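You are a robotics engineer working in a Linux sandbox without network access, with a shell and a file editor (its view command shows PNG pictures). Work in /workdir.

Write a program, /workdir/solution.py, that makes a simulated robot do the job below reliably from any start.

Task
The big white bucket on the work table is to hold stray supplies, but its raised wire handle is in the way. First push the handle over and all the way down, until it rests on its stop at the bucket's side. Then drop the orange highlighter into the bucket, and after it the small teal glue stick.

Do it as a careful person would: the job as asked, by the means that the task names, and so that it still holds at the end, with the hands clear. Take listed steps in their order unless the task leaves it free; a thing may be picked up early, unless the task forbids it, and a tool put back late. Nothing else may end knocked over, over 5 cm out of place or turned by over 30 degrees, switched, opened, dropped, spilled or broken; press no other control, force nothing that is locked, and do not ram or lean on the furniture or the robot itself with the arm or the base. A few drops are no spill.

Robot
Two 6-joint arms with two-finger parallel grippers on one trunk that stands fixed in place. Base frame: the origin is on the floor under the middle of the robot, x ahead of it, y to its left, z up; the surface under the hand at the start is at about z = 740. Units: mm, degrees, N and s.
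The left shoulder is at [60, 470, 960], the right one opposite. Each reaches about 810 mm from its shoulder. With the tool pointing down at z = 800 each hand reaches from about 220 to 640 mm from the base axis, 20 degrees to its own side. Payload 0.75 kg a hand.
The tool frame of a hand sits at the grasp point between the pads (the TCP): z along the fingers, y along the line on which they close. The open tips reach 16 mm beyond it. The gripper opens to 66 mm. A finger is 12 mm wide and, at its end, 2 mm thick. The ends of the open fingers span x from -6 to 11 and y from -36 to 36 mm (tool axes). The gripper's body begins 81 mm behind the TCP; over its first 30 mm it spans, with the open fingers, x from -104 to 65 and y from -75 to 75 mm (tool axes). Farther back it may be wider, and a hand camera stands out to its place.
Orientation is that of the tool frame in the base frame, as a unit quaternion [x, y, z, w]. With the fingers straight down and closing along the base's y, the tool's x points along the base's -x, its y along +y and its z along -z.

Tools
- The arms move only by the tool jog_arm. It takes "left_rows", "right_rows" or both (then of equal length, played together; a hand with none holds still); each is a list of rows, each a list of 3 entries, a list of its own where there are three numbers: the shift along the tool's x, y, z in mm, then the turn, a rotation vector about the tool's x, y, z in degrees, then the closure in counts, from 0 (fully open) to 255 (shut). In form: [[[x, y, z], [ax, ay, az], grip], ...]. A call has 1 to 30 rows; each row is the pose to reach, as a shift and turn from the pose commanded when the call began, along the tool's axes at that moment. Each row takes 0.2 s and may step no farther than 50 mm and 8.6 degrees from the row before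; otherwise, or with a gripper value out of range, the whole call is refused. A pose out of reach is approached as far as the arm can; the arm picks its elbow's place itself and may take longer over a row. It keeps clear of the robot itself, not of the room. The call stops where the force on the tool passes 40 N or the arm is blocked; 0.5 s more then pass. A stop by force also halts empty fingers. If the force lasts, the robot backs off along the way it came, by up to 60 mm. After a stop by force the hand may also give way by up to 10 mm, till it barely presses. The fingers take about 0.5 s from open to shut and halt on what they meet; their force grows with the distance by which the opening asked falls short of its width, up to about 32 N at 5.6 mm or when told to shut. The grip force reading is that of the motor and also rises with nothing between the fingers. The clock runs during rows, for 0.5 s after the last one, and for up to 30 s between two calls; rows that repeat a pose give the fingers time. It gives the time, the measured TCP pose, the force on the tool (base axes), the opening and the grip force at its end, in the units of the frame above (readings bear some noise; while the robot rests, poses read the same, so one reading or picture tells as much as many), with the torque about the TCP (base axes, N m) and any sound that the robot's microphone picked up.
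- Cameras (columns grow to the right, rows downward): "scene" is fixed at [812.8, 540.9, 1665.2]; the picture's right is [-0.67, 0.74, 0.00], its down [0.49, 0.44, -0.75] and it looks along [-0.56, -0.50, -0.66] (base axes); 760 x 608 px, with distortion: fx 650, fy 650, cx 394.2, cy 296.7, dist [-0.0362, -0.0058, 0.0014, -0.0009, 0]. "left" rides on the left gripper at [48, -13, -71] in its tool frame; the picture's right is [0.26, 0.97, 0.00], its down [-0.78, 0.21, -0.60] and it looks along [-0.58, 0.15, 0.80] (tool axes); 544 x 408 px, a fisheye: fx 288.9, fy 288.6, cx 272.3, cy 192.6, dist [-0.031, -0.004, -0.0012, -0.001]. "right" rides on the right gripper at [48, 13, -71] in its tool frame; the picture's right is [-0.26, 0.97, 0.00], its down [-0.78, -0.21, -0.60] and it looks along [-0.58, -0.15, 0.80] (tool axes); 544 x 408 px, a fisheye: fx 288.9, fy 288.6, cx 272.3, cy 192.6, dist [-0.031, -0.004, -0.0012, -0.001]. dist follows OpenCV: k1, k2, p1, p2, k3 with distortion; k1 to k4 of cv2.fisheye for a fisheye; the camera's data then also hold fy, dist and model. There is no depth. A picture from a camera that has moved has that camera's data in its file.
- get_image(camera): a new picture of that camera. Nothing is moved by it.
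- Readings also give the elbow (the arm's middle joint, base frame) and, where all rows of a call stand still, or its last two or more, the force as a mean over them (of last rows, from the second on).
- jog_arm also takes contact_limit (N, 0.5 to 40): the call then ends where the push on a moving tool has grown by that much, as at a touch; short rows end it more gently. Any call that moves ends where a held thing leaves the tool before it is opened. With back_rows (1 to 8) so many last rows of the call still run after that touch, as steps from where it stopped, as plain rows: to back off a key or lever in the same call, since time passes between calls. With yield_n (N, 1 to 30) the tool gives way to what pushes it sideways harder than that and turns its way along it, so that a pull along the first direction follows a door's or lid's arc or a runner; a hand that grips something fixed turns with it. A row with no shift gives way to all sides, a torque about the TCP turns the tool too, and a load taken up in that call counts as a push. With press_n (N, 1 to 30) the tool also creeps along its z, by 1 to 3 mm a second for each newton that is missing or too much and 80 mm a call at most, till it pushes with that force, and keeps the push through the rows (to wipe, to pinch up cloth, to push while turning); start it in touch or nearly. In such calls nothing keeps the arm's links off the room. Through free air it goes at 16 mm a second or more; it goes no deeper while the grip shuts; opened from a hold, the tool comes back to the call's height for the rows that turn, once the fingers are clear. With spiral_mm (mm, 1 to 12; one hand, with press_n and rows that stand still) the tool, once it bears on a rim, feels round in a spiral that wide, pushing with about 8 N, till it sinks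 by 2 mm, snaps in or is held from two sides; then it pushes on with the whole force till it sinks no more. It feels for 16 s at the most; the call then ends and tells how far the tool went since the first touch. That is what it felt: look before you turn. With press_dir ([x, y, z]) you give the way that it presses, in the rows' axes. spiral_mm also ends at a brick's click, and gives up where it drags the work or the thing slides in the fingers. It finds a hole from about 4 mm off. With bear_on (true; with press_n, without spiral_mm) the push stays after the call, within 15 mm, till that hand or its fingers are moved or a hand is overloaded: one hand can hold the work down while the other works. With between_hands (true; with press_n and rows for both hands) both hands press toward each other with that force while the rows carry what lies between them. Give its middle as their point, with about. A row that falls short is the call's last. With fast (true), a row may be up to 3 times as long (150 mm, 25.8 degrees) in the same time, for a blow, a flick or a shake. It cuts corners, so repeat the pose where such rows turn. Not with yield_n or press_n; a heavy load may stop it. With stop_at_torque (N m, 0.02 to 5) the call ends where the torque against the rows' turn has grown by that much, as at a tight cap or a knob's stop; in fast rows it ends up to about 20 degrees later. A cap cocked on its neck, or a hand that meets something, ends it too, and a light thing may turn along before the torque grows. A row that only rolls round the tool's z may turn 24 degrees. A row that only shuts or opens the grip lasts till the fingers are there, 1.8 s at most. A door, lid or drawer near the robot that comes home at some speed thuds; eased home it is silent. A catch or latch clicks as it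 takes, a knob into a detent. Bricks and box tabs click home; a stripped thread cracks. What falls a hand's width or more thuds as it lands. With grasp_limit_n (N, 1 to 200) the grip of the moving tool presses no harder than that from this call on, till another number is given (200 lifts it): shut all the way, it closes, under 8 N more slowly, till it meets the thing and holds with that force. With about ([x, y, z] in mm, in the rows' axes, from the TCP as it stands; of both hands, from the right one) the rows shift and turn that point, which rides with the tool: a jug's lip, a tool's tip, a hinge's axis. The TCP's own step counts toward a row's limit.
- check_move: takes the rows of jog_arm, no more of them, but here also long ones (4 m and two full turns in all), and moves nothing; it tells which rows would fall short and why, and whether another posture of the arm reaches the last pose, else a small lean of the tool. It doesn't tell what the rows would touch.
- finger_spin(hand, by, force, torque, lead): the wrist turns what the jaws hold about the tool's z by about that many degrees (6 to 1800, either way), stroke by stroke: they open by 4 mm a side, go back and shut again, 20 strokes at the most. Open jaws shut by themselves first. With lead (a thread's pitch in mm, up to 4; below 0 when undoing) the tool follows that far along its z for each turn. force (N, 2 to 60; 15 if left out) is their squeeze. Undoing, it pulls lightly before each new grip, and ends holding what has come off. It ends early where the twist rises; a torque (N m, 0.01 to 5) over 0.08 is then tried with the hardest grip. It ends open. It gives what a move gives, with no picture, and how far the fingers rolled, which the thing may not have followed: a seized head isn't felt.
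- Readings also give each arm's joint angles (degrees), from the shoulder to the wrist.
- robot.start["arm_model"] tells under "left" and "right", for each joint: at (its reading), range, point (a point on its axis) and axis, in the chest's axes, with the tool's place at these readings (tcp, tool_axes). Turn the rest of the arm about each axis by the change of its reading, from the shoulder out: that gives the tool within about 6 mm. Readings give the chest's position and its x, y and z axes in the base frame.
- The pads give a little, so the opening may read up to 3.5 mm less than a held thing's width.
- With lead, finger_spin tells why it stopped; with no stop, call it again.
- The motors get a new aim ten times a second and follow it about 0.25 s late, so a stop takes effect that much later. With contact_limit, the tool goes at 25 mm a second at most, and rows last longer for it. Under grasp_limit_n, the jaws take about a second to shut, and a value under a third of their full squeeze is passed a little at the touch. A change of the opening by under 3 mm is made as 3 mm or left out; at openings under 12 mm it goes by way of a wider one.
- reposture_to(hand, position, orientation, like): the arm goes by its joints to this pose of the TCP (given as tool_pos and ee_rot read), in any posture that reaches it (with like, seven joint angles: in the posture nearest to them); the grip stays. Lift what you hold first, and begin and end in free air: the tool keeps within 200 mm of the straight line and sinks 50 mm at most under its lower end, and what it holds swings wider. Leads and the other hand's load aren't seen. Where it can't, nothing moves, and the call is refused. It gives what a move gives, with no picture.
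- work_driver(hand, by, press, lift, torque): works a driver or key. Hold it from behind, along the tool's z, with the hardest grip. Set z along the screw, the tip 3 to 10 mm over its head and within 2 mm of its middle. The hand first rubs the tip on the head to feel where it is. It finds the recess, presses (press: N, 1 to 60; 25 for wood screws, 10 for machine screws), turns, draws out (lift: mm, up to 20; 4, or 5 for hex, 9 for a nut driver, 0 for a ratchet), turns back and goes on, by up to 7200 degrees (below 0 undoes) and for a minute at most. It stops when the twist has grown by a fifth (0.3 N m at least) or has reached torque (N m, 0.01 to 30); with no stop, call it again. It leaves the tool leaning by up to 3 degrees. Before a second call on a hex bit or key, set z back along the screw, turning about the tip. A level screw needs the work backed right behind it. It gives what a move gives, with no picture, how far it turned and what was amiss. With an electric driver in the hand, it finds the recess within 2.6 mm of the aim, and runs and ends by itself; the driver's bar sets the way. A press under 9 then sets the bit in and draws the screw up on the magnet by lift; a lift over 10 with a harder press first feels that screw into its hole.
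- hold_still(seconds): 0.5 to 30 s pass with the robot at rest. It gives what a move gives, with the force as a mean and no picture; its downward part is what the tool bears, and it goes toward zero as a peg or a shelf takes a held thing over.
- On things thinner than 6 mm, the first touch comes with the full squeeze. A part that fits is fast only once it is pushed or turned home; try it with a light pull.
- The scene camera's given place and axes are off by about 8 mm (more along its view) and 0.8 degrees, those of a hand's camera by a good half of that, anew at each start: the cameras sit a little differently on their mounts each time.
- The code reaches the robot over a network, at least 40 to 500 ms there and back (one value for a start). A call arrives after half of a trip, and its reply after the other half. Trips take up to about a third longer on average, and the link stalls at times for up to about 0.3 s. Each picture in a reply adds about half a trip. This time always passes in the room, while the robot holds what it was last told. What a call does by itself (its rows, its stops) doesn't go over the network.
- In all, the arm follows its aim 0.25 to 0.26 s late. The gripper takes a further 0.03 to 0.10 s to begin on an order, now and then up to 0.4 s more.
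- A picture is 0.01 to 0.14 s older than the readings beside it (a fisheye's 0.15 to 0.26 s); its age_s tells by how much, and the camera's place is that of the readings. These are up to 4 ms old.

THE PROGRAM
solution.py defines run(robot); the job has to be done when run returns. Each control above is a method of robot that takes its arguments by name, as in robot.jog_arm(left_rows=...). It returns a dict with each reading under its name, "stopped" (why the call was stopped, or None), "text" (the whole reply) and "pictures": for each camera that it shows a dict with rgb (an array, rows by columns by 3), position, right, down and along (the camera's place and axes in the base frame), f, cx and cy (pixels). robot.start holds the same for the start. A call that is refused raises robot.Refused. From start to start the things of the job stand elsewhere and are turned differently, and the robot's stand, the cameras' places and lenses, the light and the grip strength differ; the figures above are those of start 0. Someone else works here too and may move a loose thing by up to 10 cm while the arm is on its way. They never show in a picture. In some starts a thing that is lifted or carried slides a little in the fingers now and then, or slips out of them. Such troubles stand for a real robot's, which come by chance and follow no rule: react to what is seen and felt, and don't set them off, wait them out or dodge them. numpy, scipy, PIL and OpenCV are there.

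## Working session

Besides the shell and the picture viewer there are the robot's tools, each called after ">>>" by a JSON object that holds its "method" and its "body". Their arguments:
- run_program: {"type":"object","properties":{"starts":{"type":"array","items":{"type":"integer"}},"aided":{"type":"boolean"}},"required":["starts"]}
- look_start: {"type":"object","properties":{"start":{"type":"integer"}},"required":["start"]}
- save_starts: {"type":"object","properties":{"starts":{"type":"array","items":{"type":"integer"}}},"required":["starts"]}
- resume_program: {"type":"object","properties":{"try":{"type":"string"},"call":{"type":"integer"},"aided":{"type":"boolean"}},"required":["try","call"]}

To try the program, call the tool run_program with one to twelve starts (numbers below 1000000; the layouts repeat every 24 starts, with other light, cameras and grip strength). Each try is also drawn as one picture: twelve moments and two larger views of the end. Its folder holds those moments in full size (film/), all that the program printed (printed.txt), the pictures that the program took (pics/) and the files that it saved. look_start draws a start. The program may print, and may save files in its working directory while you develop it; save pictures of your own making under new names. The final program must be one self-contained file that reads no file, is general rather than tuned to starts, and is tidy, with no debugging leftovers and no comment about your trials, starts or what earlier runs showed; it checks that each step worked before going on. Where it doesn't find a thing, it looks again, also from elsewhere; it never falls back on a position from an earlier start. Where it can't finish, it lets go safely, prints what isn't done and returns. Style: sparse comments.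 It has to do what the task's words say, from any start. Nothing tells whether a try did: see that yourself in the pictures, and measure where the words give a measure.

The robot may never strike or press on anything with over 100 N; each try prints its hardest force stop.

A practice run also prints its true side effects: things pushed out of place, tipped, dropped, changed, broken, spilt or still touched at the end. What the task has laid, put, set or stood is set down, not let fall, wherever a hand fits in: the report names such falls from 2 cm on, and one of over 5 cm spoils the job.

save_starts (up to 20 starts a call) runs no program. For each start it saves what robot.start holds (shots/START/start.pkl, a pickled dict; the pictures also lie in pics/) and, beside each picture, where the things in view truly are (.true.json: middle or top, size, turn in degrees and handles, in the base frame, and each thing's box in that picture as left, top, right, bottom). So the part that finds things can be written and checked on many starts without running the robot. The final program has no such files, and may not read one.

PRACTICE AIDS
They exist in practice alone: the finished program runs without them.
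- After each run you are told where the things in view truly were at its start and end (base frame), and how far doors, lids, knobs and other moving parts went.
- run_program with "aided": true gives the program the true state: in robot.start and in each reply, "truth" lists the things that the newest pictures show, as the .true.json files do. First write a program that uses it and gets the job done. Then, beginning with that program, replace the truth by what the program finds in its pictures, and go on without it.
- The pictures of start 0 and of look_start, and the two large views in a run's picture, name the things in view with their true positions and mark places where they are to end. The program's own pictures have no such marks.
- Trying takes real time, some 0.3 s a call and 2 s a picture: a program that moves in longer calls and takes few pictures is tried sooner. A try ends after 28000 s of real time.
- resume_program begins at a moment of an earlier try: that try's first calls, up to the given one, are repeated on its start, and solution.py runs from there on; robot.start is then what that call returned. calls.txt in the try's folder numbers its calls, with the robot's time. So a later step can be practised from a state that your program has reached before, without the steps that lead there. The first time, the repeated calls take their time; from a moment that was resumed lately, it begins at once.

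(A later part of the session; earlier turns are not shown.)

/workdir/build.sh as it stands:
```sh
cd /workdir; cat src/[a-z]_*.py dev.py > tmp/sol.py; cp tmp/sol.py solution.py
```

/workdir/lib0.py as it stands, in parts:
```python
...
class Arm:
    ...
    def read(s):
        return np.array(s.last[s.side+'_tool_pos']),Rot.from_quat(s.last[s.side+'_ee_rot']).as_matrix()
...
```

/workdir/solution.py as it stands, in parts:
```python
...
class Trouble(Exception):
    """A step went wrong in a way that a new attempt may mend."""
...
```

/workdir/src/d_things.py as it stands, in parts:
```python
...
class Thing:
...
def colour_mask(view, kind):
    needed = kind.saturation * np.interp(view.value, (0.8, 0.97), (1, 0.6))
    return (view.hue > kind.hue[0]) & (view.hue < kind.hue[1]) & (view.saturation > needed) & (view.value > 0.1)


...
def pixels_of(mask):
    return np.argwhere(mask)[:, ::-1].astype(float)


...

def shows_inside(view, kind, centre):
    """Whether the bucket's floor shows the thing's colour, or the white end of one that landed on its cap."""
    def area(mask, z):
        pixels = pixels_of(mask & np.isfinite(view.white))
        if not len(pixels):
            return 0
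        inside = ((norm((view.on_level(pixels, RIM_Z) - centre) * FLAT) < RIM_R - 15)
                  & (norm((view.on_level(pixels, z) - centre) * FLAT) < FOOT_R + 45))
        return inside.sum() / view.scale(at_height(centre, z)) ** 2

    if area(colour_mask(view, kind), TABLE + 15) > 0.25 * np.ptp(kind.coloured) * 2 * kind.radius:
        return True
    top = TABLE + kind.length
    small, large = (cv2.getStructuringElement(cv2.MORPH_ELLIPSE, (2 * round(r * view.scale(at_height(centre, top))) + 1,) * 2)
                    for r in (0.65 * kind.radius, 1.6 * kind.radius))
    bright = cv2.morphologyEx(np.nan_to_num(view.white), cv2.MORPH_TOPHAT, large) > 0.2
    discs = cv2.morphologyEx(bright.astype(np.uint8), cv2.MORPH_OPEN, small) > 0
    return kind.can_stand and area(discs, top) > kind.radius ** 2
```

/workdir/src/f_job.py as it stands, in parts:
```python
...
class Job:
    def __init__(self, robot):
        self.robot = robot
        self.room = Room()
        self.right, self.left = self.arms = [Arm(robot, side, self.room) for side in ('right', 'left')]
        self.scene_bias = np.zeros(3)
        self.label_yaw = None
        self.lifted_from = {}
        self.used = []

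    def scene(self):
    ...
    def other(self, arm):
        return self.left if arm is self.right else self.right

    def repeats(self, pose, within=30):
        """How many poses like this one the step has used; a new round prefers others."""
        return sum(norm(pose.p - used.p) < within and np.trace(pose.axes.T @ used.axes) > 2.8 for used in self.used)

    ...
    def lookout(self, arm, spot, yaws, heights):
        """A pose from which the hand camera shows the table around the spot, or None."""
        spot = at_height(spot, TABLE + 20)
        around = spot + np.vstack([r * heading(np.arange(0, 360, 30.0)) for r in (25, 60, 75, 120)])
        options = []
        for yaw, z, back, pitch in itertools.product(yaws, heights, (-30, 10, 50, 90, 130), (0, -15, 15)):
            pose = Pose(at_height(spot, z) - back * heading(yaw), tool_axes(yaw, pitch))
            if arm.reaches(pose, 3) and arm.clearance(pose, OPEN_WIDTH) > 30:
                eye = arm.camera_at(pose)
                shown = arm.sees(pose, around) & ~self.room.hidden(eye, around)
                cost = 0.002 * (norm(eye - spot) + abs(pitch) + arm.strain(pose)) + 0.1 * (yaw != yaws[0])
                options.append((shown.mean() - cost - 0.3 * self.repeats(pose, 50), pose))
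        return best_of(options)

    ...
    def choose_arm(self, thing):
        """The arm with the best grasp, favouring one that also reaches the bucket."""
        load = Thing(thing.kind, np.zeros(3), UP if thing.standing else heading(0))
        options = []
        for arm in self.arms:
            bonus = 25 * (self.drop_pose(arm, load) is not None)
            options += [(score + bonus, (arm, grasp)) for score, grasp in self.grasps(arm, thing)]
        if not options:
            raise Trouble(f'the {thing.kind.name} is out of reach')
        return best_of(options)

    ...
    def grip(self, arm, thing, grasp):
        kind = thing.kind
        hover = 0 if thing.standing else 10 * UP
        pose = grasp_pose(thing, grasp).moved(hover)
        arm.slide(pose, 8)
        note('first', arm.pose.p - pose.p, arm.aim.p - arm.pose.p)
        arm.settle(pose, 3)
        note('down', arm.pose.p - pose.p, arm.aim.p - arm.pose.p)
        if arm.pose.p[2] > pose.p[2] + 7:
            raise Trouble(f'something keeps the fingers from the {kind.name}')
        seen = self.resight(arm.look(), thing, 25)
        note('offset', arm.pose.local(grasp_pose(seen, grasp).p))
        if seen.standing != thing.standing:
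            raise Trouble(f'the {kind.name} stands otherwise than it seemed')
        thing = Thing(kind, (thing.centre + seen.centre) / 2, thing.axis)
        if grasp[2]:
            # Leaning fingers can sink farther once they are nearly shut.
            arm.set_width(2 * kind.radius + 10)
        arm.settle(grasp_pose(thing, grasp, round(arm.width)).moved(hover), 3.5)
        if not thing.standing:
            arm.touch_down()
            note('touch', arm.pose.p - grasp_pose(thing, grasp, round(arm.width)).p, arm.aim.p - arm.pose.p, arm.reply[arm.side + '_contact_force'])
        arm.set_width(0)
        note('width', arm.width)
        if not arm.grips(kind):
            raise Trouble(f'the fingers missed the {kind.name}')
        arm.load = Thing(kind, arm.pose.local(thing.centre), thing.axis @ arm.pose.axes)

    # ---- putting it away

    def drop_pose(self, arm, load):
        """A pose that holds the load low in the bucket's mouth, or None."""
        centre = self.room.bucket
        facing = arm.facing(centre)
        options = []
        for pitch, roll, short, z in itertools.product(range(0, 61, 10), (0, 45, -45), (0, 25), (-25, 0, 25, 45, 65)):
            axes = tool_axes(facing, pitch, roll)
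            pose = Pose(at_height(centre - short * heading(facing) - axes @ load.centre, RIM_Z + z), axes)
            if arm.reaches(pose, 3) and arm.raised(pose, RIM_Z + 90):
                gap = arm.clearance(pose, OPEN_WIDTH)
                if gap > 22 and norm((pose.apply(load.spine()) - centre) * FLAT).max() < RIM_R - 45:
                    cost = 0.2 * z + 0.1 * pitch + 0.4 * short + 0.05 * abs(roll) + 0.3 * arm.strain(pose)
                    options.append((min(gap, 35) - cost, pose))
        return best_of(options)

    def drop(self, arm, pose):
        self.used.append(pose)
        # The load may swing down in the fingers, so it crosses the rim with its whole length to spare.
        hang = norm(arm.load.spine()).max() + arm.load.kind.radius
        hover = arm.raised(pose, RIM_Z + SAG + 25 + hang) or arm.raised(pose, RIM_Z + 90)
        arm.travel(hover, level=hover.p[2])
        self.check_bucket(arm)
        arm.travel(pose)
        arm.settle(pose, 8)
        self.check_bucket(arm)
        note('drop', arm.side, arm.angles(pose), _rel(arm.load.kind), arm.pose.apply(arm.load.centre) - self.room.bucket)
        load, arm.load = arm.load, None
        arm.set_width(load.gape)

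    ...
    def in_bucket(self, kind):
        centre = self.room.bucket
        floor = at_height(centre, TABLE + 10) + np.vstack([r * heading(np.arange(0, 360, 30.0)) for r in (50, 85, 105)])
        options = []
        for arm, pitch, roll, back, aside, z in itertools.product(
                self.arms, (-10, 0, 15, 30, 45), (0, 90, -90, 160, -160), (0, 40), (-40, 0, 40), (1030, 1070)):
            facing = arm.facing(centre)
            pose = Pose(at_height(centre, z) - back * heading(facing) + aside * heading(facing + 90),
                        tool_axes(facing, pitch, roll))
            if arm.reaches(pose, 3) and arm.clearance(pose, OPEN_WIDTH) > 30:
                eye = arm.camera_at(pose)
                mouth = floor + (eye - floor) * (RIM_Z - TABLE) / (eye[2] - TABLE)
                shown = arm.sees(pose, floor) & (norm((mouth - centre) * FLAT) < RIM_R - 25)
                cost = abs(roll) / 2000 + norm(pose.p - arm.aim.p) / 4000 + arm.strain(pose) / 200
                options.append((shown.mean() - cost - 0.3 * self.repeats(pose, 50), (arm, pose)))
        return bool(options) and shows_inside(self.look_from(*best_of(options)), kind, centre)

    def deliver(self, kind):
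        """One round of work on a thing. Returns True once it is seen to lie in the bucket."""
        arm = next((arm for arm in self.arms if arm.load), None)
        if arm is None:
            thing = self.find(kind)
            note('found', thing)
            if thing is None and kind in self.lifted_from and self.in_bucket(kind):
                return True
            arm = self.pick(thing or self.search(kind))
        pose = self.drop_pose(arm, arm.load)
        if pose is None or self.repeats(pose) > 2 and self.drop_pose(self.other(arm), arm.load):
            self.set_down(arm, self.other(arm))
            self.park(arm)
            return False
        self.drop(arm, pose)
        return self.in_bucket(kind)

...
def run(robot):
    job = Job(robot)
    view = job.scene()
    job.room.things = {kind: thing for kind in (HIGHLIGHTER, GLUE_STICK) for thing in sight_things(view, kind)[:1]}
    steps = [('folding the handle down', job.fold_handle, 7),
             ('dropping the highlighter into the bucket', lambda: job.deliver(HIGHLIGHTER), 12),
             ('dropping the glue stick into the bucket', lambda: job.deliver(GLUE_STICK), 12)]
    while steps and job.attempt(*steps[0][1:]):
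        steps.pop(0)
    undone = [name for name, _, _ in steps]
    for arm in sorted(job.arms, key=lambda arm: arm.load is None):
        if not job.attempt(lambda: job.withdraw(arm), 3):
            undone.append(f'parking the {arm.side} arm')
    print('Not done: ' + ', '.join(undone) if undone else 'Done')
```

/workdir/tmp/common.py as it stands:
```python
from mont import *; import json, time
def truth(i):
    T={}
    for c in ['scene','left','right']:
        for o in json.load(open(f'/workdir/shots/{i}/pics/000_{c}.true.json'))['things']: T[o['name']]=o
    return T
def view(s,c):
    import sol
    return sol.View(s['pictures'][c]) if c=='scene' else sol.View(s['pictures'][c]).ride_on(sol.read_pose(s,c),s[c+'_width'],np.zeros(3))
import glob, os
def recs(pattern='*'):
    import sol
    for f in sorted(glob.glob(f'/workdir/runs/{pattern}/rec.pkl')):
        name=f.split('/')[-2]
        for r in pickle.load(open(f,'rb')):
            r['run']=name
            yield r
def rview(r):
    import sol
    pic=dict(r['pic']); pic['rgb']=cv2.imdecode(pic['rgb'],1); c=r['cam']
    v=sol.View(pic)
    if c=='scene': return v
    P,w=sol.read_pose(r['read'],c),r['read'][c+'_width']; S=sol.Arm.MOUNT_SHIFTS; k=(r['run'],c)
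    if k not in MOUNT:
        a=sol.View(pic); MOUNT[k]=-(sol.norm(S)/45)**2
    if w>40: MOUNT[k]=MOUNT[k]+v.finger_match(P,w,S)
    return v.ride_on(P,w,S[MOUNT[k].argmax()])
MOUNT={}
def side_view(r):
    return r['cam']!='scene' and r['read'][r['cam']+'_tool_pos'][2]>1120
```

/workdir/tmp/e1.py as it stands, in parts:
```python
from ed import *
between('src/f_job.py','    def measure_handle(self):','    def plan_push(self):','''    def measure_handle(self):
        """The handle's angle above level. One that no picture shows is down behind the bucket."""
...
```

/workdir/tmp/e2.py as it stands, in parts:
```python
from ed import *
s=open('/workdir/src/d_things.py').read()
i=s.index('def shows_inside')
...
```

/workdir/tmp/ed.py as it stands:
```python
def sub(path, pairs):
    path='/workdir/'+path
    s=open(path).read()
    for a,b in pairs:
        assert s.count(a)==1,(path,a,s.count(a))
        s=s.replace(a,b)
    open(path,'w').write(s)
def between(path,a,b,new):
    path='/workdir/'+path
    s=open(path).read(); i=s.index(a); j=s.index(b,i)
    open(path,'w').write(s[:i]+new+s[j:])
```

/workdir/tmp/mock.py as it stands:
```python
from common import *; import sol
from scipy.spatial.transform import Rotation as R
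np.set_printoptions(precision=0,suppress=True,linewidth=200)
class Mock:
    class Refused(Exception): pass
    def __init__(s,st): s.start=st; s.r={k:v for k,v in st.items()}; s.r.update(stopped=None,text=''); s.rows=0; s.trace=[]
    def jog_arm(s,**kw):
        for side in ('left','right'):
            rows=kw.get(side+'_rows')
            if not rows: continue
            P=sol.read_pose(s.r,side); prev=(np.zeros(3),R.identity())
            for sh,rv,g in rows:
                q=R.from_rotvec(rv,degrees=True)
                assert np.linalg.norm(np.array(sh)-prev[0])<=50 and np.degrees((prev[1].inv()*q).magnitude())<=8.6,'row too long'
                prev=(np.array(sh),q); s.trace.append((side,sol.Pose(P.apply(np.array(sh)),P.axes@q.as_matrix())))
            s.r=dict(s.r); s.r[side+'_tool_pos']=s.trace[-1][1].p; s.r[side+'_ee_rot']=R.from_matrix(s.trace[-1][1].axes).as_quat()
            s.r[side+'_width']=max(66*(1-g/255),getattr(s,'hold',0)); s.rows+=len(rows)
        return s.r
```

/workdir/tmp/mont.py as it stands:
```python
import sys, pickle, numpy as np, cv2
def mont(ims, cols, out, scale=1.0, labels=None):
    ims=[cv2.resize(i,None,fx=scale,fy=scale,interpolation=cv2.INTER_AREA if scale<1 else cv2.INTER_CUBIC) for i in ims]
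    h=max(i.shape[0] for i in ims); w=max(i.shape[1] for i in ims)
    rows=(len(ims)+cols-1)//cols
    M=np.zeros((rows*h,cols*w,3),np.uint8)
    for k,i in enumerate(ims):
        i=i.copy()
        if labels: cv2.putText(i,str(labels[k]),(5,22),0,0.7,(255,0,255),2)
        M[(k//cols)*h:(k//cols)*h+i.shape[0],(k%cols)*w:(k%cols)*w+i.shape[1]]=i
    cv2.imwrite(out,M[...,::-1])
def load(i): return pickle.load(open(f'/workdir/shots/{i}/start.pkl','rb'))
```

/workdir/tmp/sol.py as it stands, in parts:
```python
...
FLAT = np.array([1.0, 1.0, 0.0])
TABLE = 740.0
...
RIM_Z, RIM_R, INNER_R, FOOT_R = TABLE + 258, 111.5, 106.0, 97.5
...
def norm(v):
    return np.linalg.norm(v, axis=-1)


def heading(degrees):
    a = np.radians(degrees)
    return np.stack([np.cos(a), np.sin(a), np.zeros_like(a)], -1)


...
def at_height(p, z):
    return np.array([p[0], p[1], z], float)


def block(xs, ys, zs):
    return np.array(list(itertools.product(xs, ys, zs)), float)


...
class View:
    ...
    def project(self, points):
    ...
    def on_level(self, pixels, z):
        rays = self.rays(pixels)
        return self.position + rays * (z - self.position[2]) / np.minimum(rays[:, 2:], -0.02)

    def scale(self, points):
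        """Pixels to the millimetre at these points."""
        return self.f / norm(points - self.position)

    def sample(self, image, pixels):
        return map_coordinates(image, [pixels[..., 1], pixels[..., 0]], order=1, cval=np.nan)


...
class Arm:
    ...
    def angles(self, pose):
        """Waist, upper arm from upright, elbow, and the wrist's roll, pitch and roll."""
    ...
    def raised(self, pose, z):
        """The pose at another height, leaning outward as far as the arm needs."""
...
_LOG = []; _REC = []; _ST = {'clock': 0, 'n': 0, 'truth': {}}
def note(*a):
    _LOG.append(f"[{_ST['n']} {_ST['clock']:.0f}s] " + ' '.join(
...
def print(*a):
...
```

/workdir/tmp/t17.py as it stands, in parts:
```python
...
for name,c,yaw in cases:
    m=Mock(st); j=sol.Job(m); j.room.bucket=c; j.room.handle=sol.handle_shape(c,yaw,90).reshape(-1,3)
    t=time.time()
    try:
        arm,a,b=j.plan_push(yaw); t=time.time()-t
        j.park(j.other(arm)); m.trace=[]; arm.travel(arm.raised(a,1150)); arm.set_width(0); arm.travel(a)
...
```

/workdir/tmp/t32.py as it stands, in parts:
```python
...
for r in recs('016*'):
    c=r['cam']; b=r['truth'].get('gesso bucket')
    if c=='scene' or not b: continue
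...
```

View /workdir/tmp/m.png

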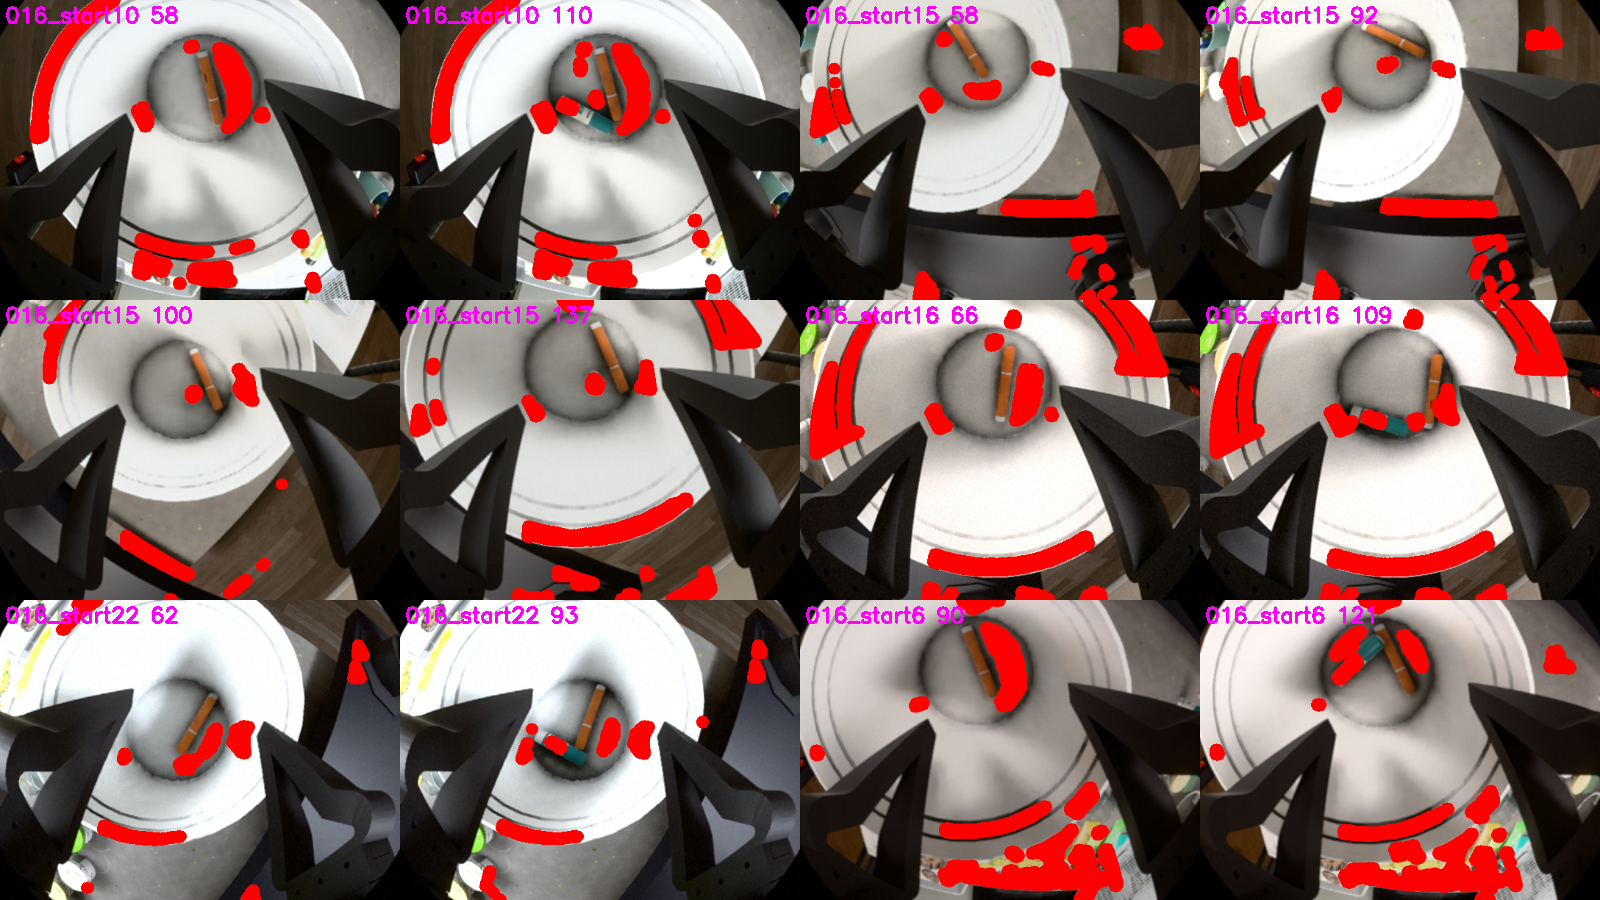

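```bash
cd /workdir/tmp && cat > e3.py <<'EOF'
s=open('/workdir/src/d_things.py').read()
i=s.index('def shows_inside')
s=s[:i]+'''def shows_inside(view, kind, centre):
    """Whether the bucket's floor shows the thing's colour, or the white end of one that landed on its cap."""
    pixels = pixels_of(colour_mask(view, kind) & np.isfinite(view.white))
    if len(pixels):
        inside = ((norm((view.on_level(pixels, RIM_Z) - centre) * FLAT) < RIM_R - 15)
                  & (norm((view.on_level(pixels, TABLE + 15) - centre) * FLAT) < FOOT_R + 45))
        if inside.sum() / view.scale(at_height(centre, TABLE)) ** 2 > 0.5 * np.ptp(kind.coloured) * kind.radius:
            return True
    spots = block(range(-110, 111, 3), range(-110, 111, 3), [0])
    spots = spots[norm(spots) < 110, None] + at_height(centre, TABLE + kind.length)
    spokes = kind.radius * heading(np.arange(0, 360, 22.5))
    disc, around = (view.sample(view.white, view.project(spots + reach * spokes)) for reach in (0.6, 1.4))
    note('disc', float(np.percentile(np.nan_to_num(disc - around), 15, axis=1).max()))
    return kind.can_stand and np.percentile(np.nan_to_num(disc - around), 15, axis=1).max() > 0.15
'''
open('/workdir/src/d_things.py','w').write(s)
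EOF
python e3.py && cd .. && sh build.sh && cd tmp && cat > t31.py <<'EOF'
from common import *; import sol, dataclasses
G,H=sol.GLUE_STICK,sol.HIGHLIGHTER
G2=dataclasses.replace(G,hue=(400,401)); G3=dataclasses.replace(G,can_stand=False)
lab=[]
for r in recs('0*'):
    c=r['cam']; b=r['truth'].get('gesso bucket')
    if c=='scene' or not b: continue
    p=np.array(r['read'][c+'_tool_pos']); ctr=np.array(b['centre'])*sol.FLAT
    if not(1010<p[2]<1085 and r['read'][c+'_width']>60 and sol.norm((p-ctr)*sol.FLAT)<85): continue
    v=rview(r)
    res=[int(bool(sol.shows_inside(v,k,ctr))) for k in (H,G3,G2)]
    lab.append(f"{r['run'][1:].replace('start','')} {r['n']} {res} {sol._LOG[-1].split()[-1]}")
for i in range(0,len(lab),4): print(' | '.join(l.ljust(28) for l in lab[i:i+4]))
EOF
python t31.py
```

```text
05_0 87 [1, 0, 0] 0.04       | 05_0 132 [1, 1, 1] 0.18      | 06_1 63 [1, 0, 0] 0.07       | 06_1 85 [1, 1, 1] 0.3       
06_12 67 [1, 0, 0] 0.06      | 06_18 93 [1, 0, 0] 0.07      | 06_18 138 [1, 1, 1] 0.38     | 06_2 72 [1, 0, 0] 0.05      
06_2 118 [1, 1, 1] 0.36      | 08_12 53 [1, 0, 0] 0.06      | 08_12 88 [1, 1, 1] 0.41      | 08_17 64 [1, 0, 0] 0.07     
08_17 92 [1, 1, 1] 0.42      | 08_3 61 [1, 0, 0] 0.05       | 08_3 94 [1, 1, 1] 0.48       | 08_7 85 [1, 0, 0] 0.05      
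08_7 120 [1, 1, 1] 0.34      | 16_10 58 [1, 0, 0] 0.05      | 16_10 110 [1, 1, 1] 0.21     | 16_15 58 [1, 0, 0] 0.04     
16_15 92 [1, 0, 1] 0.47      | 16_15 100 [1, 0, 1] 0.56     | 16_15 137 [1, 0, 1] 0.51     | 16_15 171 [1, 0, 1] 0.66    
16_15 206 [1, 0, 1] 0.59     | 16_15 242 [1, 0, 1] 0.41     | 16_15 278 [1, 0, 1] 0.43     | 16_15 313 [1, 0, 1] 0.44    
16_15 348 [1, 0, 1] 0.46     | 16_15 383 [1, 0, 1] 0.51     | 16_15 417 [1, 0, 1] 0.45     | 16_15 451 [1, 0, 1] 0.6     
16_16 66 [1, 0, 0] 0.06      | 16_16 109 [1, 1, 1] 0.63     | 16_22 62 [1, 0, 0] 0.08      | 16_22 93 [1, 1, 1] 0.42     
16_6 90 [1, 0, 0] 0.07       | 16_6 121 [1, 1, 1] 0.52      | 16_9 66 [1, 0, 0] 0.05       | 16_9 136 [1, 1, 1] 0.5      
```

```bash
cd /workdir/tmp && cat > e4.py <<'EOF'
from ed import *
sub('src/d_things.py',[("    note('disc', float(np.percentile(np.nan_to_num(disc - around), 15, axis=1).max()))\n",''),("axis=1).max() > 0.15","axis=1).max() > 0.2")])
sub('src/f_job.py',[
("        self.lifted_from = {}\n","        self.lifted_from = {}\n        self.passed_on = set()\n"),
("bonus = 25 * (self.drop_pose(arm, load) is not None)","bonus = 25 * self.suits(arm, load)"),
('''    def drop(self, arm, pose):
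        self.used.append(pose)
''','''    def suits(self, arm, load):
        """Whether this arm reaches the bucket with ease, or at least as well as the other."""
        def strain(one):
            pose = self.drop_pose(one, load)
            return one.strain(pose) if pose else np.inf

        return strain(arm) < max(9, strain(self.other(arm)) + 4)

    def drop(self, arm, pose):
'''),
('''        if pose is None or self.repeats(pose) > 2 and self.drop_pose(self.other(arm), arm.load):
''','''        if pose is None or kind not in self.passed_on and not self.suits(arm, arm.load):
            self.passed_on.add(kind)
'''),
("arm.strain(pose) / 200","arm.strain(pose) / 50"),
("0.002 * (norm(eye - spot) + abs(pitch) + arm.strain(pose))","0.002 * (norm(eye - spot) + abs(pitch) + 5 * arm.strain(pose))"),
])
EOF
python e4.py && cd .. && sh build.sh && cd tmp && cat > t33.py <<'EOF'
from mock import *
st=load(0); H,G=sol.HIGHLIGHTER,sol.GLUE_STICK
m=Mock(st); j=sol.Job(m)
cs=[(i,np.array(truth(i)['gesso bucket']['centre'])*[1,1,0]) for i in range(24)]+[('far',np.array([x,y,0.])) for x,y in ((650,-100),(660,-300),(620,0),(560,50),(380,-100),(380,-400))]
for i,c in cs:
    j.room.bucket=c; s=''
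    for load_ in (sol.Thing(H,np.array([0,0,8.]),sol.heading(0)),sol.Thing(G,np.array([0,0,23.]),-sol.UP)):
        for arm in j.arms:
            p=j.drop_pose(arm,load_)
            s+=f" {arm.side[0]}:"+(f"el{arm.angles(p)[2]:3.0f} z{p.p[2]:5.0f} hov{arm.angles(arm.raised(p,1110) or p)[2]:3.0f} {int(j.suits(arm,load_))}" if p else ' '*21)
    print(i,c[:2],s)
EOF
python t33.py
```

```text
0 [ 494. -226.]  r:el 53 z  973 hov 44 1 l:                      r:el 53 z  973 hov 44 1 l:                     
1 [ 514. -304.]  r:el 59 z  973 hov 49 1 l:                      r:el 59 z  973 hov 49 1 l:                     
2 [ 537. -175.]  r:el 42 z  973 hov 44 1 l:                      r:el 44 z  973 hov 45 1 l:                     
3 [ 418. -146.]  r:el 59 z  973 hov 49 1 l:el 24 z 1043 hov 44 0 r:el 59 z  973 hov 49 1 l:el 33 z 1043 hov 42 0
4 [ 456. -195.]  r:el 59 z  973 hov 50 1 l:                      r:el 59 z  973 hov 50 1 l:el 25 z 1063 hov 38 0
5 [ 477. -131.]  r:el 53 z  973 hov 45 1 l:el 28 z 1063 hov 40 0 r:el 54 z  973 hov 46 1 l:el 36 z 1063 hov 47 1
6 [ 444. -203.]  r:el 64 z  973 hov 47 1 l:                      r:el 64 z  973 hov 47 1 l:el 24 z 1063 hov 38 0
7 [ 462. -109.]  r:el 51 z  973 hov 44 1 l:el 30 z 1043 hov 47 0 r:el 52 z  973 hov 45 1 l:el 37 z 1043 hov 46 1
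8 [ 535. -206.]  r:el 50 z  973 hov 42 1 l:                      r:el 51 z  973 hov 44 1 l:                     
9 [ 485. -367.]  r:el 73 z  973 hov 45 1 l:                      r:el 73 z  973 hov 45 1 l:                     
10 [ 511. -261.]  r:el 54 z  973 hov 44 1 l:                      r:el 54 z  973 hov 44 1 l:                     
11 [ 575. -206.]  r:el 33 z  973 hov 45 1 l:                      r:el 34 z  973 hov 46 1 l:                     
12 [449. -88.]  r:el 49 z  973 hov 50 1 l:el 44 z 1043 hov 45 1 r:el 50 z  973 hov 43 1 l:el 49 z 1043 hov 42 1
13 [ 455. -189.]  r:el 58 z  973 hov 49 1 l:                      r:el 58 z  973 hov 49 1 l:el 29 z 1063 hov 41 0
14 [ 496. -316.]  r:el 66 z  973 hov 42 1 l:                      r:el 66 z  973 hov 42 1 l:                     
15 [ 513. -142.]  r:el 43 z  973 hov 45 1 l:el 24 z 1063 hov 38 0 r:el 44 z  973 hov 46 1 l:el 34 z 1063 hov 44 0
16 [ 567. -295.]  r:el 53 z  973 hov 45 1 l:                      r:el 54 z  973 hov 46 1 l:                     
17 [565. -49.]  r:el 41 z 1023 hov 47 1 l:el 33 z 1063 hov 44 0 r:el 46 z 1023 hov 43 1 l:el 24 z 1043 hov 43 0
18 [ 579. -166.]  r:el 36 z  998 hov 45 1 l:                      r:el 39 z  998 hov 47 1 l:                     
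19 [ 580. -154.]  r:el 32 z  998 hov 42 1 l:                      r:el 35 z  998 hov 44 1 l:                     
20 [497. -43.]  r:el 30 z  998 hov 49 0 l:el 47 z 1043 hov 48 1 r:el 33 z  998 hov 43 0 l:el 51 z 1043 hov 45 1
21 [457. -58.]  r:el 36 z  973 hov 48 1 l:el 40 z 1023 hov 46 1 r:el 38 z  973 hov 49 1 l:el 45 z 1023 hov 50 1
22 [ 394. -181.]  r:el 72 z  973 hov 43 1 l:el 28 z 1063 hov 40 0 r:el 72 z  973 hov 43 1 l:el 36 z 1063 hov 47 1
23 [ 412. -155.]  r:el 63 z  973 hov 46 1 l:el 37 z 1063 hov 47 1 r:el 63 z  973 hov 46 1 l:el 29 z 1043 hov 47 0
far [ 650. -100.]  r:el 35 z 1043 hov 45 1 l:                      r:el 41 z 1043 hov 43 1 l:                     
far [ 660. -300.]  r:el 39 z 1023 hov 45 1 l:                      r:el 25 z  998 hov 47 1 l:                     
far [620.   0.]  r:el 28 z 1063 hov 41 1 l:el 28 z 1063 hov 41 1 r:el 37 z 1063 hov 47 1 l:el 37 z 1063 hov 47 1
far [560.  50.]  r:el 35 z 1063 hov 45 0 l:el 44 z 1023 hov 49 1 r:el 26 z 1043 hov 45 0 l:el 48 z 1023 hov 45 1
far [ 380. -100.]  r:el 57 z  973 hov 47 1 l:el 43 z 1023 hov 49 1 r:el 57 z  973 hov 47 1 l:el 48 z 1023 hov 45 1
far [ 380. -400.]  r:el100 z  973 hov 76 1 l:                      r:el100 z  973 hov 76 1 l:                     
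```

```bash
cd /workdir/tmp && python - <<'EOF'
from ed import *
sub('src/f_job.py',[("0.05 * abs(roll) + 0.3 * arm.strain(pose)","0.05 * abs(roll) + 1.2 * arm.strain(pose)")])
EOF
cd .. && sh build.sh && cd tmp && python t33.py | sed -n '3p;6p;8p;12,13p;16p;18,30p'
sed -i 's/j.room.handle=sol.handle_shape(c,yaw,90).reshape(-1,3)/j.room.handle=sol.handle_shape(c,yaw,90).reshape(-1,3); j.label_yaw=yaw/; s/plan_push(yaw)/plan_push(90)/' t17.py; (time python t17.py) 2>&1 | cut -c1-150
```

```text
2 [ 537. -175.]  r:el 42 z  973 hov 44 1 l:                      r:el 44 z  973 hov 45 1 l:                     
5 [ 477. -131.]  r:el 53 z  973 hov 45 1 l:el 43 z 1063 hov 47 1 r:el 54 z  973 hov 46 1 l:el 49 z 1063 hov 46 1
7 [ 462. -109.]  r:el 51 z  973 hov 44 1 l:el 43 z 1063 hov 47 1 r:el 52 z  973 hov 45 1 l:el 49 z 1063 hov 47 1
11 [ 575. -206.]  r:el 47 z  998 hov 46 1 l:                      r:el 49 z  998 hov 48 1 l:                     
12 [449. -88.]  r:el 49 z  973 hov 50 1 l:el 44 z 1043 hov 45 1 r:el 50 z  973 hov 43 1 l:el 49 z 1043 hov 42 1
15 [ 513. -142.]  r:el 43 z  973 hov 45 1 l:el 24 z 1063 hov 38 0 r:el 44 z  973 hov 46 1 l:el 38 z 1043 hov 44 1
17 [565. -49.]  r:el 53 z 1043 hov 47 1 l:el 46 z 1063 hov 44 1 r:el 46 z 1023 hov 43 1 l:el 40 z 1063 hov 45 1
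18 [ 579. -166.]  r:el 49 z 1023 hov 46 1 l:                      r:el 52 z 1023 hov 49 1 l:                     
19 [ 580. -154.]  r:el 46 z 1023 hov 43 1 l:                      r:el 50 z 1023 hov 46 1 l:                     
20 [497. -43.]  r:el 45 z 1023 hov 50 1 l:el 47 z 1043 hov 48 1 r:el 48 z 1023 hov 45 1 l:el 51 z 1043 hov 45 1
21 [457. -58.]  r:el 50 z  998 hov 49 1 l:el 52 z 1043 hov 46 1 r:el 52 z  998 hov 42 1 l:el 45 z 1023 hov 50 1
22 [ 394. -181.]  r:el 72 z  973 hov 43 1 l:el 43 z 1063 hov 47 1 r:el 72 z  973 hov 43 1 l:el 49 z 1063 hov 46 1
23 [ 412. -155.]  r:el 63 z  973 hov 46 1 l:el 37 z 1063 hov 47 1 r:el 63 z  973 hov 46 1 l:el 44 z 1063 hov 48 1
far [ 650. -100.]  r:el 47 z 1063 hov 45 1 l:                      r:el 41 z 1043 hov 43 1 l:                     
far [ 660. -300.]  r:el 56 z 1023 hov 45 1 l:                      r:el 43 z 1023 hov 48 1 l:                     
far [620.   0.]  r:el 43 z 1063 hov 47 1 l:el 43 z 1063 hov 47 1 r:el 37 z 1063 hov 47 1 l:el 37 z 1063 hov 47 1
far [560.  50.]  r:el 47 z 1063 hov 45 1 l:el 44 z 1023 hov 49 1 r:el 42 z 1063 hov 46 1 l:el 48 z 1023 hov 45 1
far [ 380. -100.]  r:el 57 z  973 hov 47 1 l:el 55 z 1043 hov 49 1 r:el 57 z  973 hov 47 1 l:el 48 z 1023 hov 45 1
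far [ 380. -400.]  r:el100 z  973 hov 76 1 l:                      r:el100 z  973 hov 76 1 l:                     
0 [ 494. -226.] 35 right start [ 507. -315. 1072.] pitch 10 gap 48 path 48 bend [55. 61.] 5.9s
1 [ 514. -304.] 99 right start [ 591. -333. 1071.] pitch 20 gap 28 path 28 bend [41. 77.] 6.1s
2 [ 537. -175.] 25 right start [ 537. -262. 1073.] pitch 20 gap 49 path 47 bend [52. 48.] 5.5s
3 [ 418. -146.] 9 right start [ 431. -218. 1079.] pitch 20 gap 55 path 55 bend [64. 46.] 5.4s
4 [ 456. -195.] 295 right start [ 389. -225. 1079.] pitch 20 gap 55 path 54 bend [81. 44.] 6.1s
5 [ 477. -131.] 121 left start [ 512.  -40. 1059.] pitch 60 gap 43 path 43 bend [45. 54.] 6.0s
6 [ 444. -203.] 56 right start [ 488. -281. 1072.] pitch 10 gap 48 path 48 bend [56. 72.] 6.4s
7 [ 462. -109.] 310 right start [ 414. -148. 1076.] pitch 40 gap 51 path 41 bend [86. 49.] 5.6s
8 [ 535. -206.] 338 right start [ 474. -258. 1072.] pitch 30 gap 52 path 51 bend [80. 50.] 3.9s
9 [ 485. -367.] 314 right start [ 430. -421. 1080.] pitch 10 gap 52 path 52 bend [80. 49.] 5.3s
10 [ 511. -261.] 262 right start [ 443. -251. 1078.] pitch 30 gap 55 path 48 bend [79. 51.] 4.7s
11 [ 575. -206.] 262 right start [ 501. -228. 1073.] pitch 40 gap 55 path 51 bend [81. 46.] 3.0s
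12 [449. -88.] 157 left start [ 422.    2. 1058.] pitch 60 gap 46 path 46 bend [80. 54.] 4.9s
13 [ 455. -189.] 243 right start [ 394. -158. 1078.] pitch 30 gap 55 path 49 bend [62. 50.] 5.0s
14 [ 496. -316.] 293 right start [ 429. -345. 1079.] pitch 20 gap 57 path 55 bend [86. 52.] 4.9s
15 [ 513. -142.] 57 right start [ 563. -214. 1074.] pitch 30 gap 47 path 45 bend [48. 68.] 4.8s
16 [ 567. -295.] 272 right start [ 500. -338. 1070.] pitch 30 gap 53 path 47 bend [82. 44.] 3.6s
17 [565. -49.] 97 left start [ 628.   42. 1037.] pitch 60 gap 21 path 21 bend [35. 70.] 1.7s
18 [ 579. -166.] 290 right start [ 528. -179. 1074.] pitch 50 gap 42 path 30 bend [79. 34.] 1.5s
19 [ 580. -154.] 261 right start [ 514. -173. 1072.] pitch 50 gap 50 path 42 bend [82. 51.] 2.3s
20 [497. -43.] 56 right start [ 546. -112. 1074.] pitch 40 gap 49 path 49 bend [47. 61.] 4.8s
21 [457. -58.] 92 right start [ 541. -119. 1057.] pitch 50 gap 41 path 41 bend [47. 84.] 5.5s
22 [ 394. -181.] 102 right start [ 481. -200. 1073.] pitch 20 gap 49 path 48 bend [45. 81.] 7.2s
23 [ 412. -155.] 134 left start [ 424.  -60. 1059.] pitch 60 gap 44 path 44 bend [65. 53.] 7.7s
r [601. -34.] 169 left start [ 554.   42. 1057.] pitch 60 gap 45 path 43 bend [62. 26.] 1.5s
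r [562. -52.] 101 left start [ 615.   43. 1037.] pitch 60 gap 22 path 22 bend [41. 70.] 1.7s
r [ 563. -132.] 155 right start [ 518.  -32. 1037.] pitch 60 gap 22 path 22 bend [46. 84.] 2.3s
r [ 603. -142.] 291 right start [ 575. -220. 1053.] pitch 60 gap 42 path 33 bend [79. 27.] 0.9s
r [ 639. -313.] 92 right start [ 722. -392. 1034.] pitch 60 gap 12 path 12 bend [32. 77.] 1.3s
r [632. -79.] 284 TROUBLE the handle is out of reach
r [ 630. -243.] 106 TROUBLE the handle is out of reach

real	6m42.845s
user	6m40.219s
sys	0m0.310s
```

```bash
cd /workdir && for d in runs/00[5-9]* runs/01*; do echo -n "$(basename $d): "; grep -h "width" $d/log.txt 2>/dev/null | awk '{printf "%s ", $NF}'; echo; done; grep -h "slipped\|left the tool\|leaves" runs/*/log.txt | cut -c1-220 | sort | uniq -c | sort -rn | head
```

```text
005_start0: 15.5 14.4 23.3 22.9 
006_start1: 14.4 23.2 
006_start12: 15.2 
006_start17: 
006_start18: 14.8 14.8 23.7 23.4 
006_start2: 14.5 14.6 23.2 23.3 
006_start7: 15.7 
007_start12: 
008_start12: 14.6 24.0 
008_start17: 16.0 23.4 
008_start3: 16.0 23.5 
008_start7: 14.7 15.7 23.4 
009_start7: 
010_start7: 
011_start7: 
012_start7: 
013_start12: 
014_start7: 
015_start7: 
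016_start10: 14.7 21.1 23.7 
016_start15: 14.6 18.2 
016_start16: 14.6 23.8 
016_start22: 14.6 23.5 
016_start23: 
016_start5: 
016_start6: 14.8 14.5 23.5 
016_start9: 14.4 23.9 23.6 
017_start6: 
      1 [47 80s] STOPPED stopped in row 1 (right hand): the held thing left the tool; the commanded pose is now the measured one [359.1, 83.2, 809.2] [3.2, 6.4, 0.9] 21.4 [60.4, 51.9, 0.0, 58.4, 5.2, 47.8, -11.9]
      1 [46 79s] PRINT Looking again: the orange highlighter slipped out of the fingers
      1 [37 72s] STOPPED stopped in row 6 (left hand): the held thing left the tool; the commanded pose is now the measured one
      1 [37 72s] PRINT the orange highlighter slipped out of the fingers; looking again
```

```bash
cd /workdir && grep -v "track\|angles" runs/016_start6/log.txt | cut -c1-230 | sed -n 8,40p
```

```text
[38 66s] resight orange highlighter [376.3 124.2 748.5] ax 69 L m0.90 err [-0.7  4.2  0.5]
[39 68s] first [-2.65, -3.01, -2.48] [0.28, 3.02, -2.82]
[40 69s] down [-0.15, 0.99, -0.28] [0.43, 2.03, -2.54]
[42 70s] resight orange highlighter [375.1 126.8 748.5] ax 69 L m0.87 err [-1.9  6.8  0.5]
[42 70s] offset [3.33, 1.51, 9.28]
[43 73s] sunk 12.1
[44 75s] sunk 0.0
[44 75s] touch [1.71, 0.58, -2.28] [-0.87, 1.13, -4.64] [-8.2, -14.3, 9.6]
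[45 77s] width 14.8
[46 79s] PRINT Looking again: the orange highlighter slipped out of the fingers
[47 80s] STOPPED stopped in row 1 (right hand): the held thing left the tool; the commanded pose is now the measured one [359.1, 83.2, 809.2] [3.2, 6.4, 0.9] 21.4 [60.4, 51.9, 0.0, 58.4, 5.2, 47.8, -11.9]
[48 80s] found [384.1  98.4 748.5] ax -112 L m0.90 err [16.1 -4.6 -0.5]
[52 86s] resight orange highlighter [375.9 101.4 748.5] ax 70 L m0.83 err [ 7.9 -1.6 -0.5]
[52 86s] grasp right [69.89, 25.0, 0.0, -19.5] 122
[56 92s] resight orange highlighter None
[56 92s] PRINT Looking again: the orange highlighter is not where it was seen
[58 94s] found [287.8 101.4 748.5] ax 106 L m0.84 err [14.8 -6.6  0.5]
[62 100s] resight orange highlighter [279.5 104.1 748.5] ax 109 L m0.89 err [ 6.5 -3.9  0.5]
[62 100s] grasp right [108.9, 25.0, 0.0, 0.0] 0
[66 105s] resight orange highlighter [275.2 105.6 748.5] ax 110 L m0.90 err [ 2.2 -2.4  0.5]
[67 107s] first [1.29, 1.89, -1.78] [-4.41, -2.96, -10.02]
[67 107s] down [1.29, 1.89, -1.78] [-4.41, -2.96, -10.02]
[69 108s] resight orange highlighter [273.1 104.4 748.5] ax 111 L m0.80 err [ 0.1 -3.6  0.5]
[69 108s] offset [4.52, 4.09, 5.89]
[73 114s] sunk 13.0
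[74 116s] sunk 0.4
[74 116s] touch [1.95, 4.71, -5.28] [-2.86, -1.4, 9.43] [-9.0, -18.6, 9.4]
[75 118s] width 14.5
[85 133s] drop right [34.41, 35.72, 61.08, 0.0, 83.2, -0.51] [0.0, -2.0, 958.0] [-2.42, -0.08, 966.19]
[86 136s] TEXT heard: thud
[91 141s] found [337.2 242.1 788.5] ax 0 S m0.73 err [11.2 -7.9  0.5]
[95 151s] resight teal glue stick [321.9 247.9 788.5] ax 0 S m0.76 err [-4.1 -2.1  0.5]
[95 151s] grasp left [-40.31, 0.0, 0.0, 0.0] 10
```

```bash
cd /workdir/tmp && python - <<'EOF'
from ed import *
sub('src/f_job.py',[('''            raise Trouble(f'the fingers missed the {kind.name}')
''','''            raise Trouble(f'the fingers missed the {kind.name}')
        if arm.width < 2 * kind.radius - 3.5 and not any(norm(used.p - pose.p) < 40 for used in self.used):
            raise Trouble(f'the fingers have only the edge of the {kind.name}')
'''),
("job.fold_handle, 7)","job.fold_handle, 9)")])
EOF
cd .. && sh build.sh && python -c "import ast;ast.parse(open('solution.py').read())"
```

```text
(no output)
```

>>> {"method": "run_program", "body": {"starts": [5,23,14,20,21,11], "aided": true}}

```text
start 5: the program ran to its end; ended at 171 s after 88 calls; force stops 0; side effects: none; picture: runs/018_start5/film.png
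truly, at the start (base frame, mm): lower bucket bail middle [477.0, -131.0, 1086.0], turned to 120.0 degrees (shut 0.0, open 120.0); highlighter middle [315.0, 105.0, 748.0], turned 127.0 degrees; gesso bucket middle [477.0, -131.0, 869.0], turned -59.0 degrees; glue stick middle [315.0, 364.0, 788.0], turned -61.0 degrees; small spray bottle trigger middle [630.0, 474.0, 920.0], turned to -0.0 degrees (shut 0.0, open 20.0); varnish pot lid middle [495.0, 410.0, 789.0], turned -90.0 degrees; gesso pot lid middle [460.0, 308.0, 789.0], turned -90.0 degrees; sponge middle [485.0, 520.0, 756.0]; varnish pot middle [495.0, 410.0, 766.0], turned -90.0 degrees
truly, at the end (base frame, mm): lower bucket bail middle [382.0, -188.0, 894.0], turned to -0.0 degrees (shut 0.0, open 120.0); gesso bucket middle [477.0, -130.0, 869.0], turned -59.0 degrees; glue stick middle [441.0, -183.0, 757.0], turned 50.0 degrees; small spray bottle trigger middle [630.0, 474.0, 920.0], turned to -0.0 degrees (shut 0.0, open 20.0); varnish pot lid middle [495.0, 410.0, 789.0], turned -90.0 degrees; gesso pot lid middle [460.0, 308.0, 789.0], turned -90.0 degrees
truly, parts that move: lower bucket bail turns from 0 (shut) to 120 (open) degrees: 120 at the start, -0 to 120 on the way, -0 at the end; small spray bottle trigger turns from 0 (shut) to 20 (open) degrees: -0 at the start, -0 to -0 on the way, -0 at the end; softbox switch turns from -9 (shut) to 9 (open) degrees: 9 at the start, 9 to 9 on the way, 9 at the end
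Done

start 23: the program ran to its end; ended at 198 s after 93 calls; force stops 0; side effects: none; picture: runs/018_start23/film.png
truly, at the start (base frame, mm): lower bucket bail middle [412.0, -155.0, 1086.0], turned to 120.0 degrees (shut 0.0, open 120.0); highlighter middle [243.0, 156.0, 748.0], turned 162.0 degrees; gesso bucket middle [412.0, -155.0, 869.0], turned -46.0 degrees; glue stick middle [275.0, 266.0, 788.0], turned -153.0 degrees; small spray bottle trigger middle [630.0, 424.0, 920.0], turned to -0.0 degrees (shut 0.0, open 20.0)
truly, at the end (base frame, mm): lower bucket bail middle [333.0, -232.0, 894.0], turned to -0.0 degrees (shut 0.0, open 120.0); gesso bucket middle [412.0, -154.0, 869.0], turned -46.0 degrees; glue stick middle [450.0, -154.0, 757.0], turned -40.0 degrees; varnish pot lid middle [495.0, 360.0, 789.0], turned -90.0 degrees
truly, parts that move: lower bucket bail turns from 0 (shut) to 120 (open) degrees: 120 at the start, -0 to 120 on the way, -0 at the end; small spray bottle trigger turns from 0 (shut) to 20 (open) degrees: -0 at the start, -0 to -0 on the way, -0 at the end
Done

start 14: the program ran to its end; ended at 210 s after 119 calls; force stops 0; side effects: none; picture: runs/018_start14/film.png
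truly, at the start (base frame, mm): lower bucket bail middle [496.0, -316.0, 1086.0], turned to 120.0 degrees (shut 0.0, open 120.0); highlighter middle [386.0, -43.0, 748.0], turned 65.0 degrees; gesso bucket middle [496.0, -316.0, 869.0], turned 113.0 degrees; glue stick middle [367.0, 249.0, 788.0], turned -42.0 degrees; jar lid middle [580.0, 815.0, 1140.0], turned 0.0 degrees
truly, at the end (base frame, mm): lower bucket bail middle [598.0, -272.0, 894.0], turned to -0.0 degrees (shut 0.0, open 120.0); gesso bucket middle [496.0, -316.0, 869.0], turned 113.0 degrees; glue stick middle [540.0, -318.0, 757.0], turned 113.0 degrees
truly, parts that move: lower bucket bail turns from 0 (shut) to 120 (open) degrees: 120 at the start, -0 to 120 on the way, -0 at the end; softbox switch turns from -9 (shut) to 9 (open) degrees: 9 at the start, 9 to 9 on the way, 9 at the end; small spray bottle trigger turns from 0 (shut) to 20 (open) degrees: -0 at the start, -0 to -0 on the way, -0 at the end
Done

start 20: the program ran to its end; ended at 176 s after 97 calls; force stops 0; side effects: none; picture: runs/018_start20/film.png
truly, at the start (base frame, mm): lower bucket bail middle [497.0, -43.0, 1086.0], turned to 120.0 degrees (shut 0.0, open 120.0); highlighter middle [266.0, 158.0, 748.0], turned 178.0 degrees; gesso bucket middle [497.0, -43.0, 869.0], turned -124.0 degrees; glue stick middle [332.0, 362.0, 788.0], turned 128.0 degrees
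truly, at the end (base frame, mm): lower bucket bail middle [404.0, 19.0, 894.0], turned to -0.0 degrees (shut 0.0, open 120.0); highlighter middle [540.0, 3.0, 752.0], turned 134.0 degrees; gesso bucket middle [497.0, -43.0, 869.0], turned -124.0 degrees; glue stick middle [488.0, -33.0, 757.0], turned -148.0 degrees; gesso pot lid middle [510.0, 408.0, 789.0], turned -90.0 degrees; varnish pot lid middle [545.0, 510.0, 789.0], turned -90.0 degrees
truly, parts that move: lower bucket bail turns from 0 (shut) to 120 (open) degrees: 120 at the start, -0 to 120 on the way, -0 at the end; softbox switch turns from -9 (shut) to 9 (open) degrees: 9 at the start, 9 to 9 on the way, 9 at the end; small spray bottle trigger turns from 0 (shut) to 20 (open) degrees: -0 at the start, -0 to -0 on the way, -0 at the end
Done

start 21: the program ran to its end; ended at 169 s after 87 calls; force stops 0; side effects: none; picture: runs/018_start21/film.png
truly, at the start (base frame, mm): lower bucket bail middle [457.0, -58.0, 1086.0], turned to 120.0 degrees (shut 0.0, open 120.0); highlighter middle [281.0, 163.0, 748.0], turned 138.0 degrees; gesso bucket middle [457.0, -58.0, 869.0], turned -88.0 degrees; glue stick middle [436.0, 259.0, 788.0], turned 32.0 degrees
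truly, at the end (base frame, mm): lower bucket bail middle [345.0, -61.0, 894.0], turned to -0.0 degrees (shut 0.0, open 120.0); highlighter middle [504.0, -24.0, 752.0], turned 134.0 degrees; gesso bucket middle [457.0, -57.0, 869.0], turned -88.0 degrees; glue stick middle [439.0, -63.0, 757.0], turned -12.0 degrees; varnish pot lid middle [545.0, 410.0, 789.0], turned -90.0 degrees
truly, parts that move: lower bucket bail turns from 0 (shut) to 120 (open) degrees: 120 at the start, -0 to 120 on the way, -0 at the end; small spray bottle trigger turns from 0 (shut) to 20 (open) degrees: -0 at the start, -0 to -0 on the way, -0 at the end
Done

start 11: the program ran to its end; ended at 200 s after 112 calls; force stops 0; side effects: none; picture: runs/018_start11/film.png
truly, at the start (base frame, mm): lower bucket bail middle [575.0, -206.0, 1086.0], turned to 120.0 degrees (shut 0.0, open 120.0); highlighter middle [363.0, -22.0, 748.0], turned 87.0 degrees; gesso bucket middle [575.0, -206.0, 869.0], turned 82.0 degrees; glue stick middle [451.0, 272.0, 788.0], turned -87.0 degrees
truly, at the end (base frame, mm): lower bucket bail middle [685.0, -222.0, 894.0], turned to -0.0 degrees (shut 0.0, open 120.0); gesso bucket middle [575.0, -206.0, 869.0], turned 82.0 degrees; glue stick middle [592.0, -273.0, 757.0], turned -76.0 degrees
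truly, parts that move: lower bucket bail turns from 0 (shut) to 120 (open) degrees: 120 at the start, -0 to 120 on the way, -0 at the end; softbox switch turns from -9 (shut) to 9 (open) degrees: 9 at the start, 9 to 9 on the way, 9 at the end
Done
```

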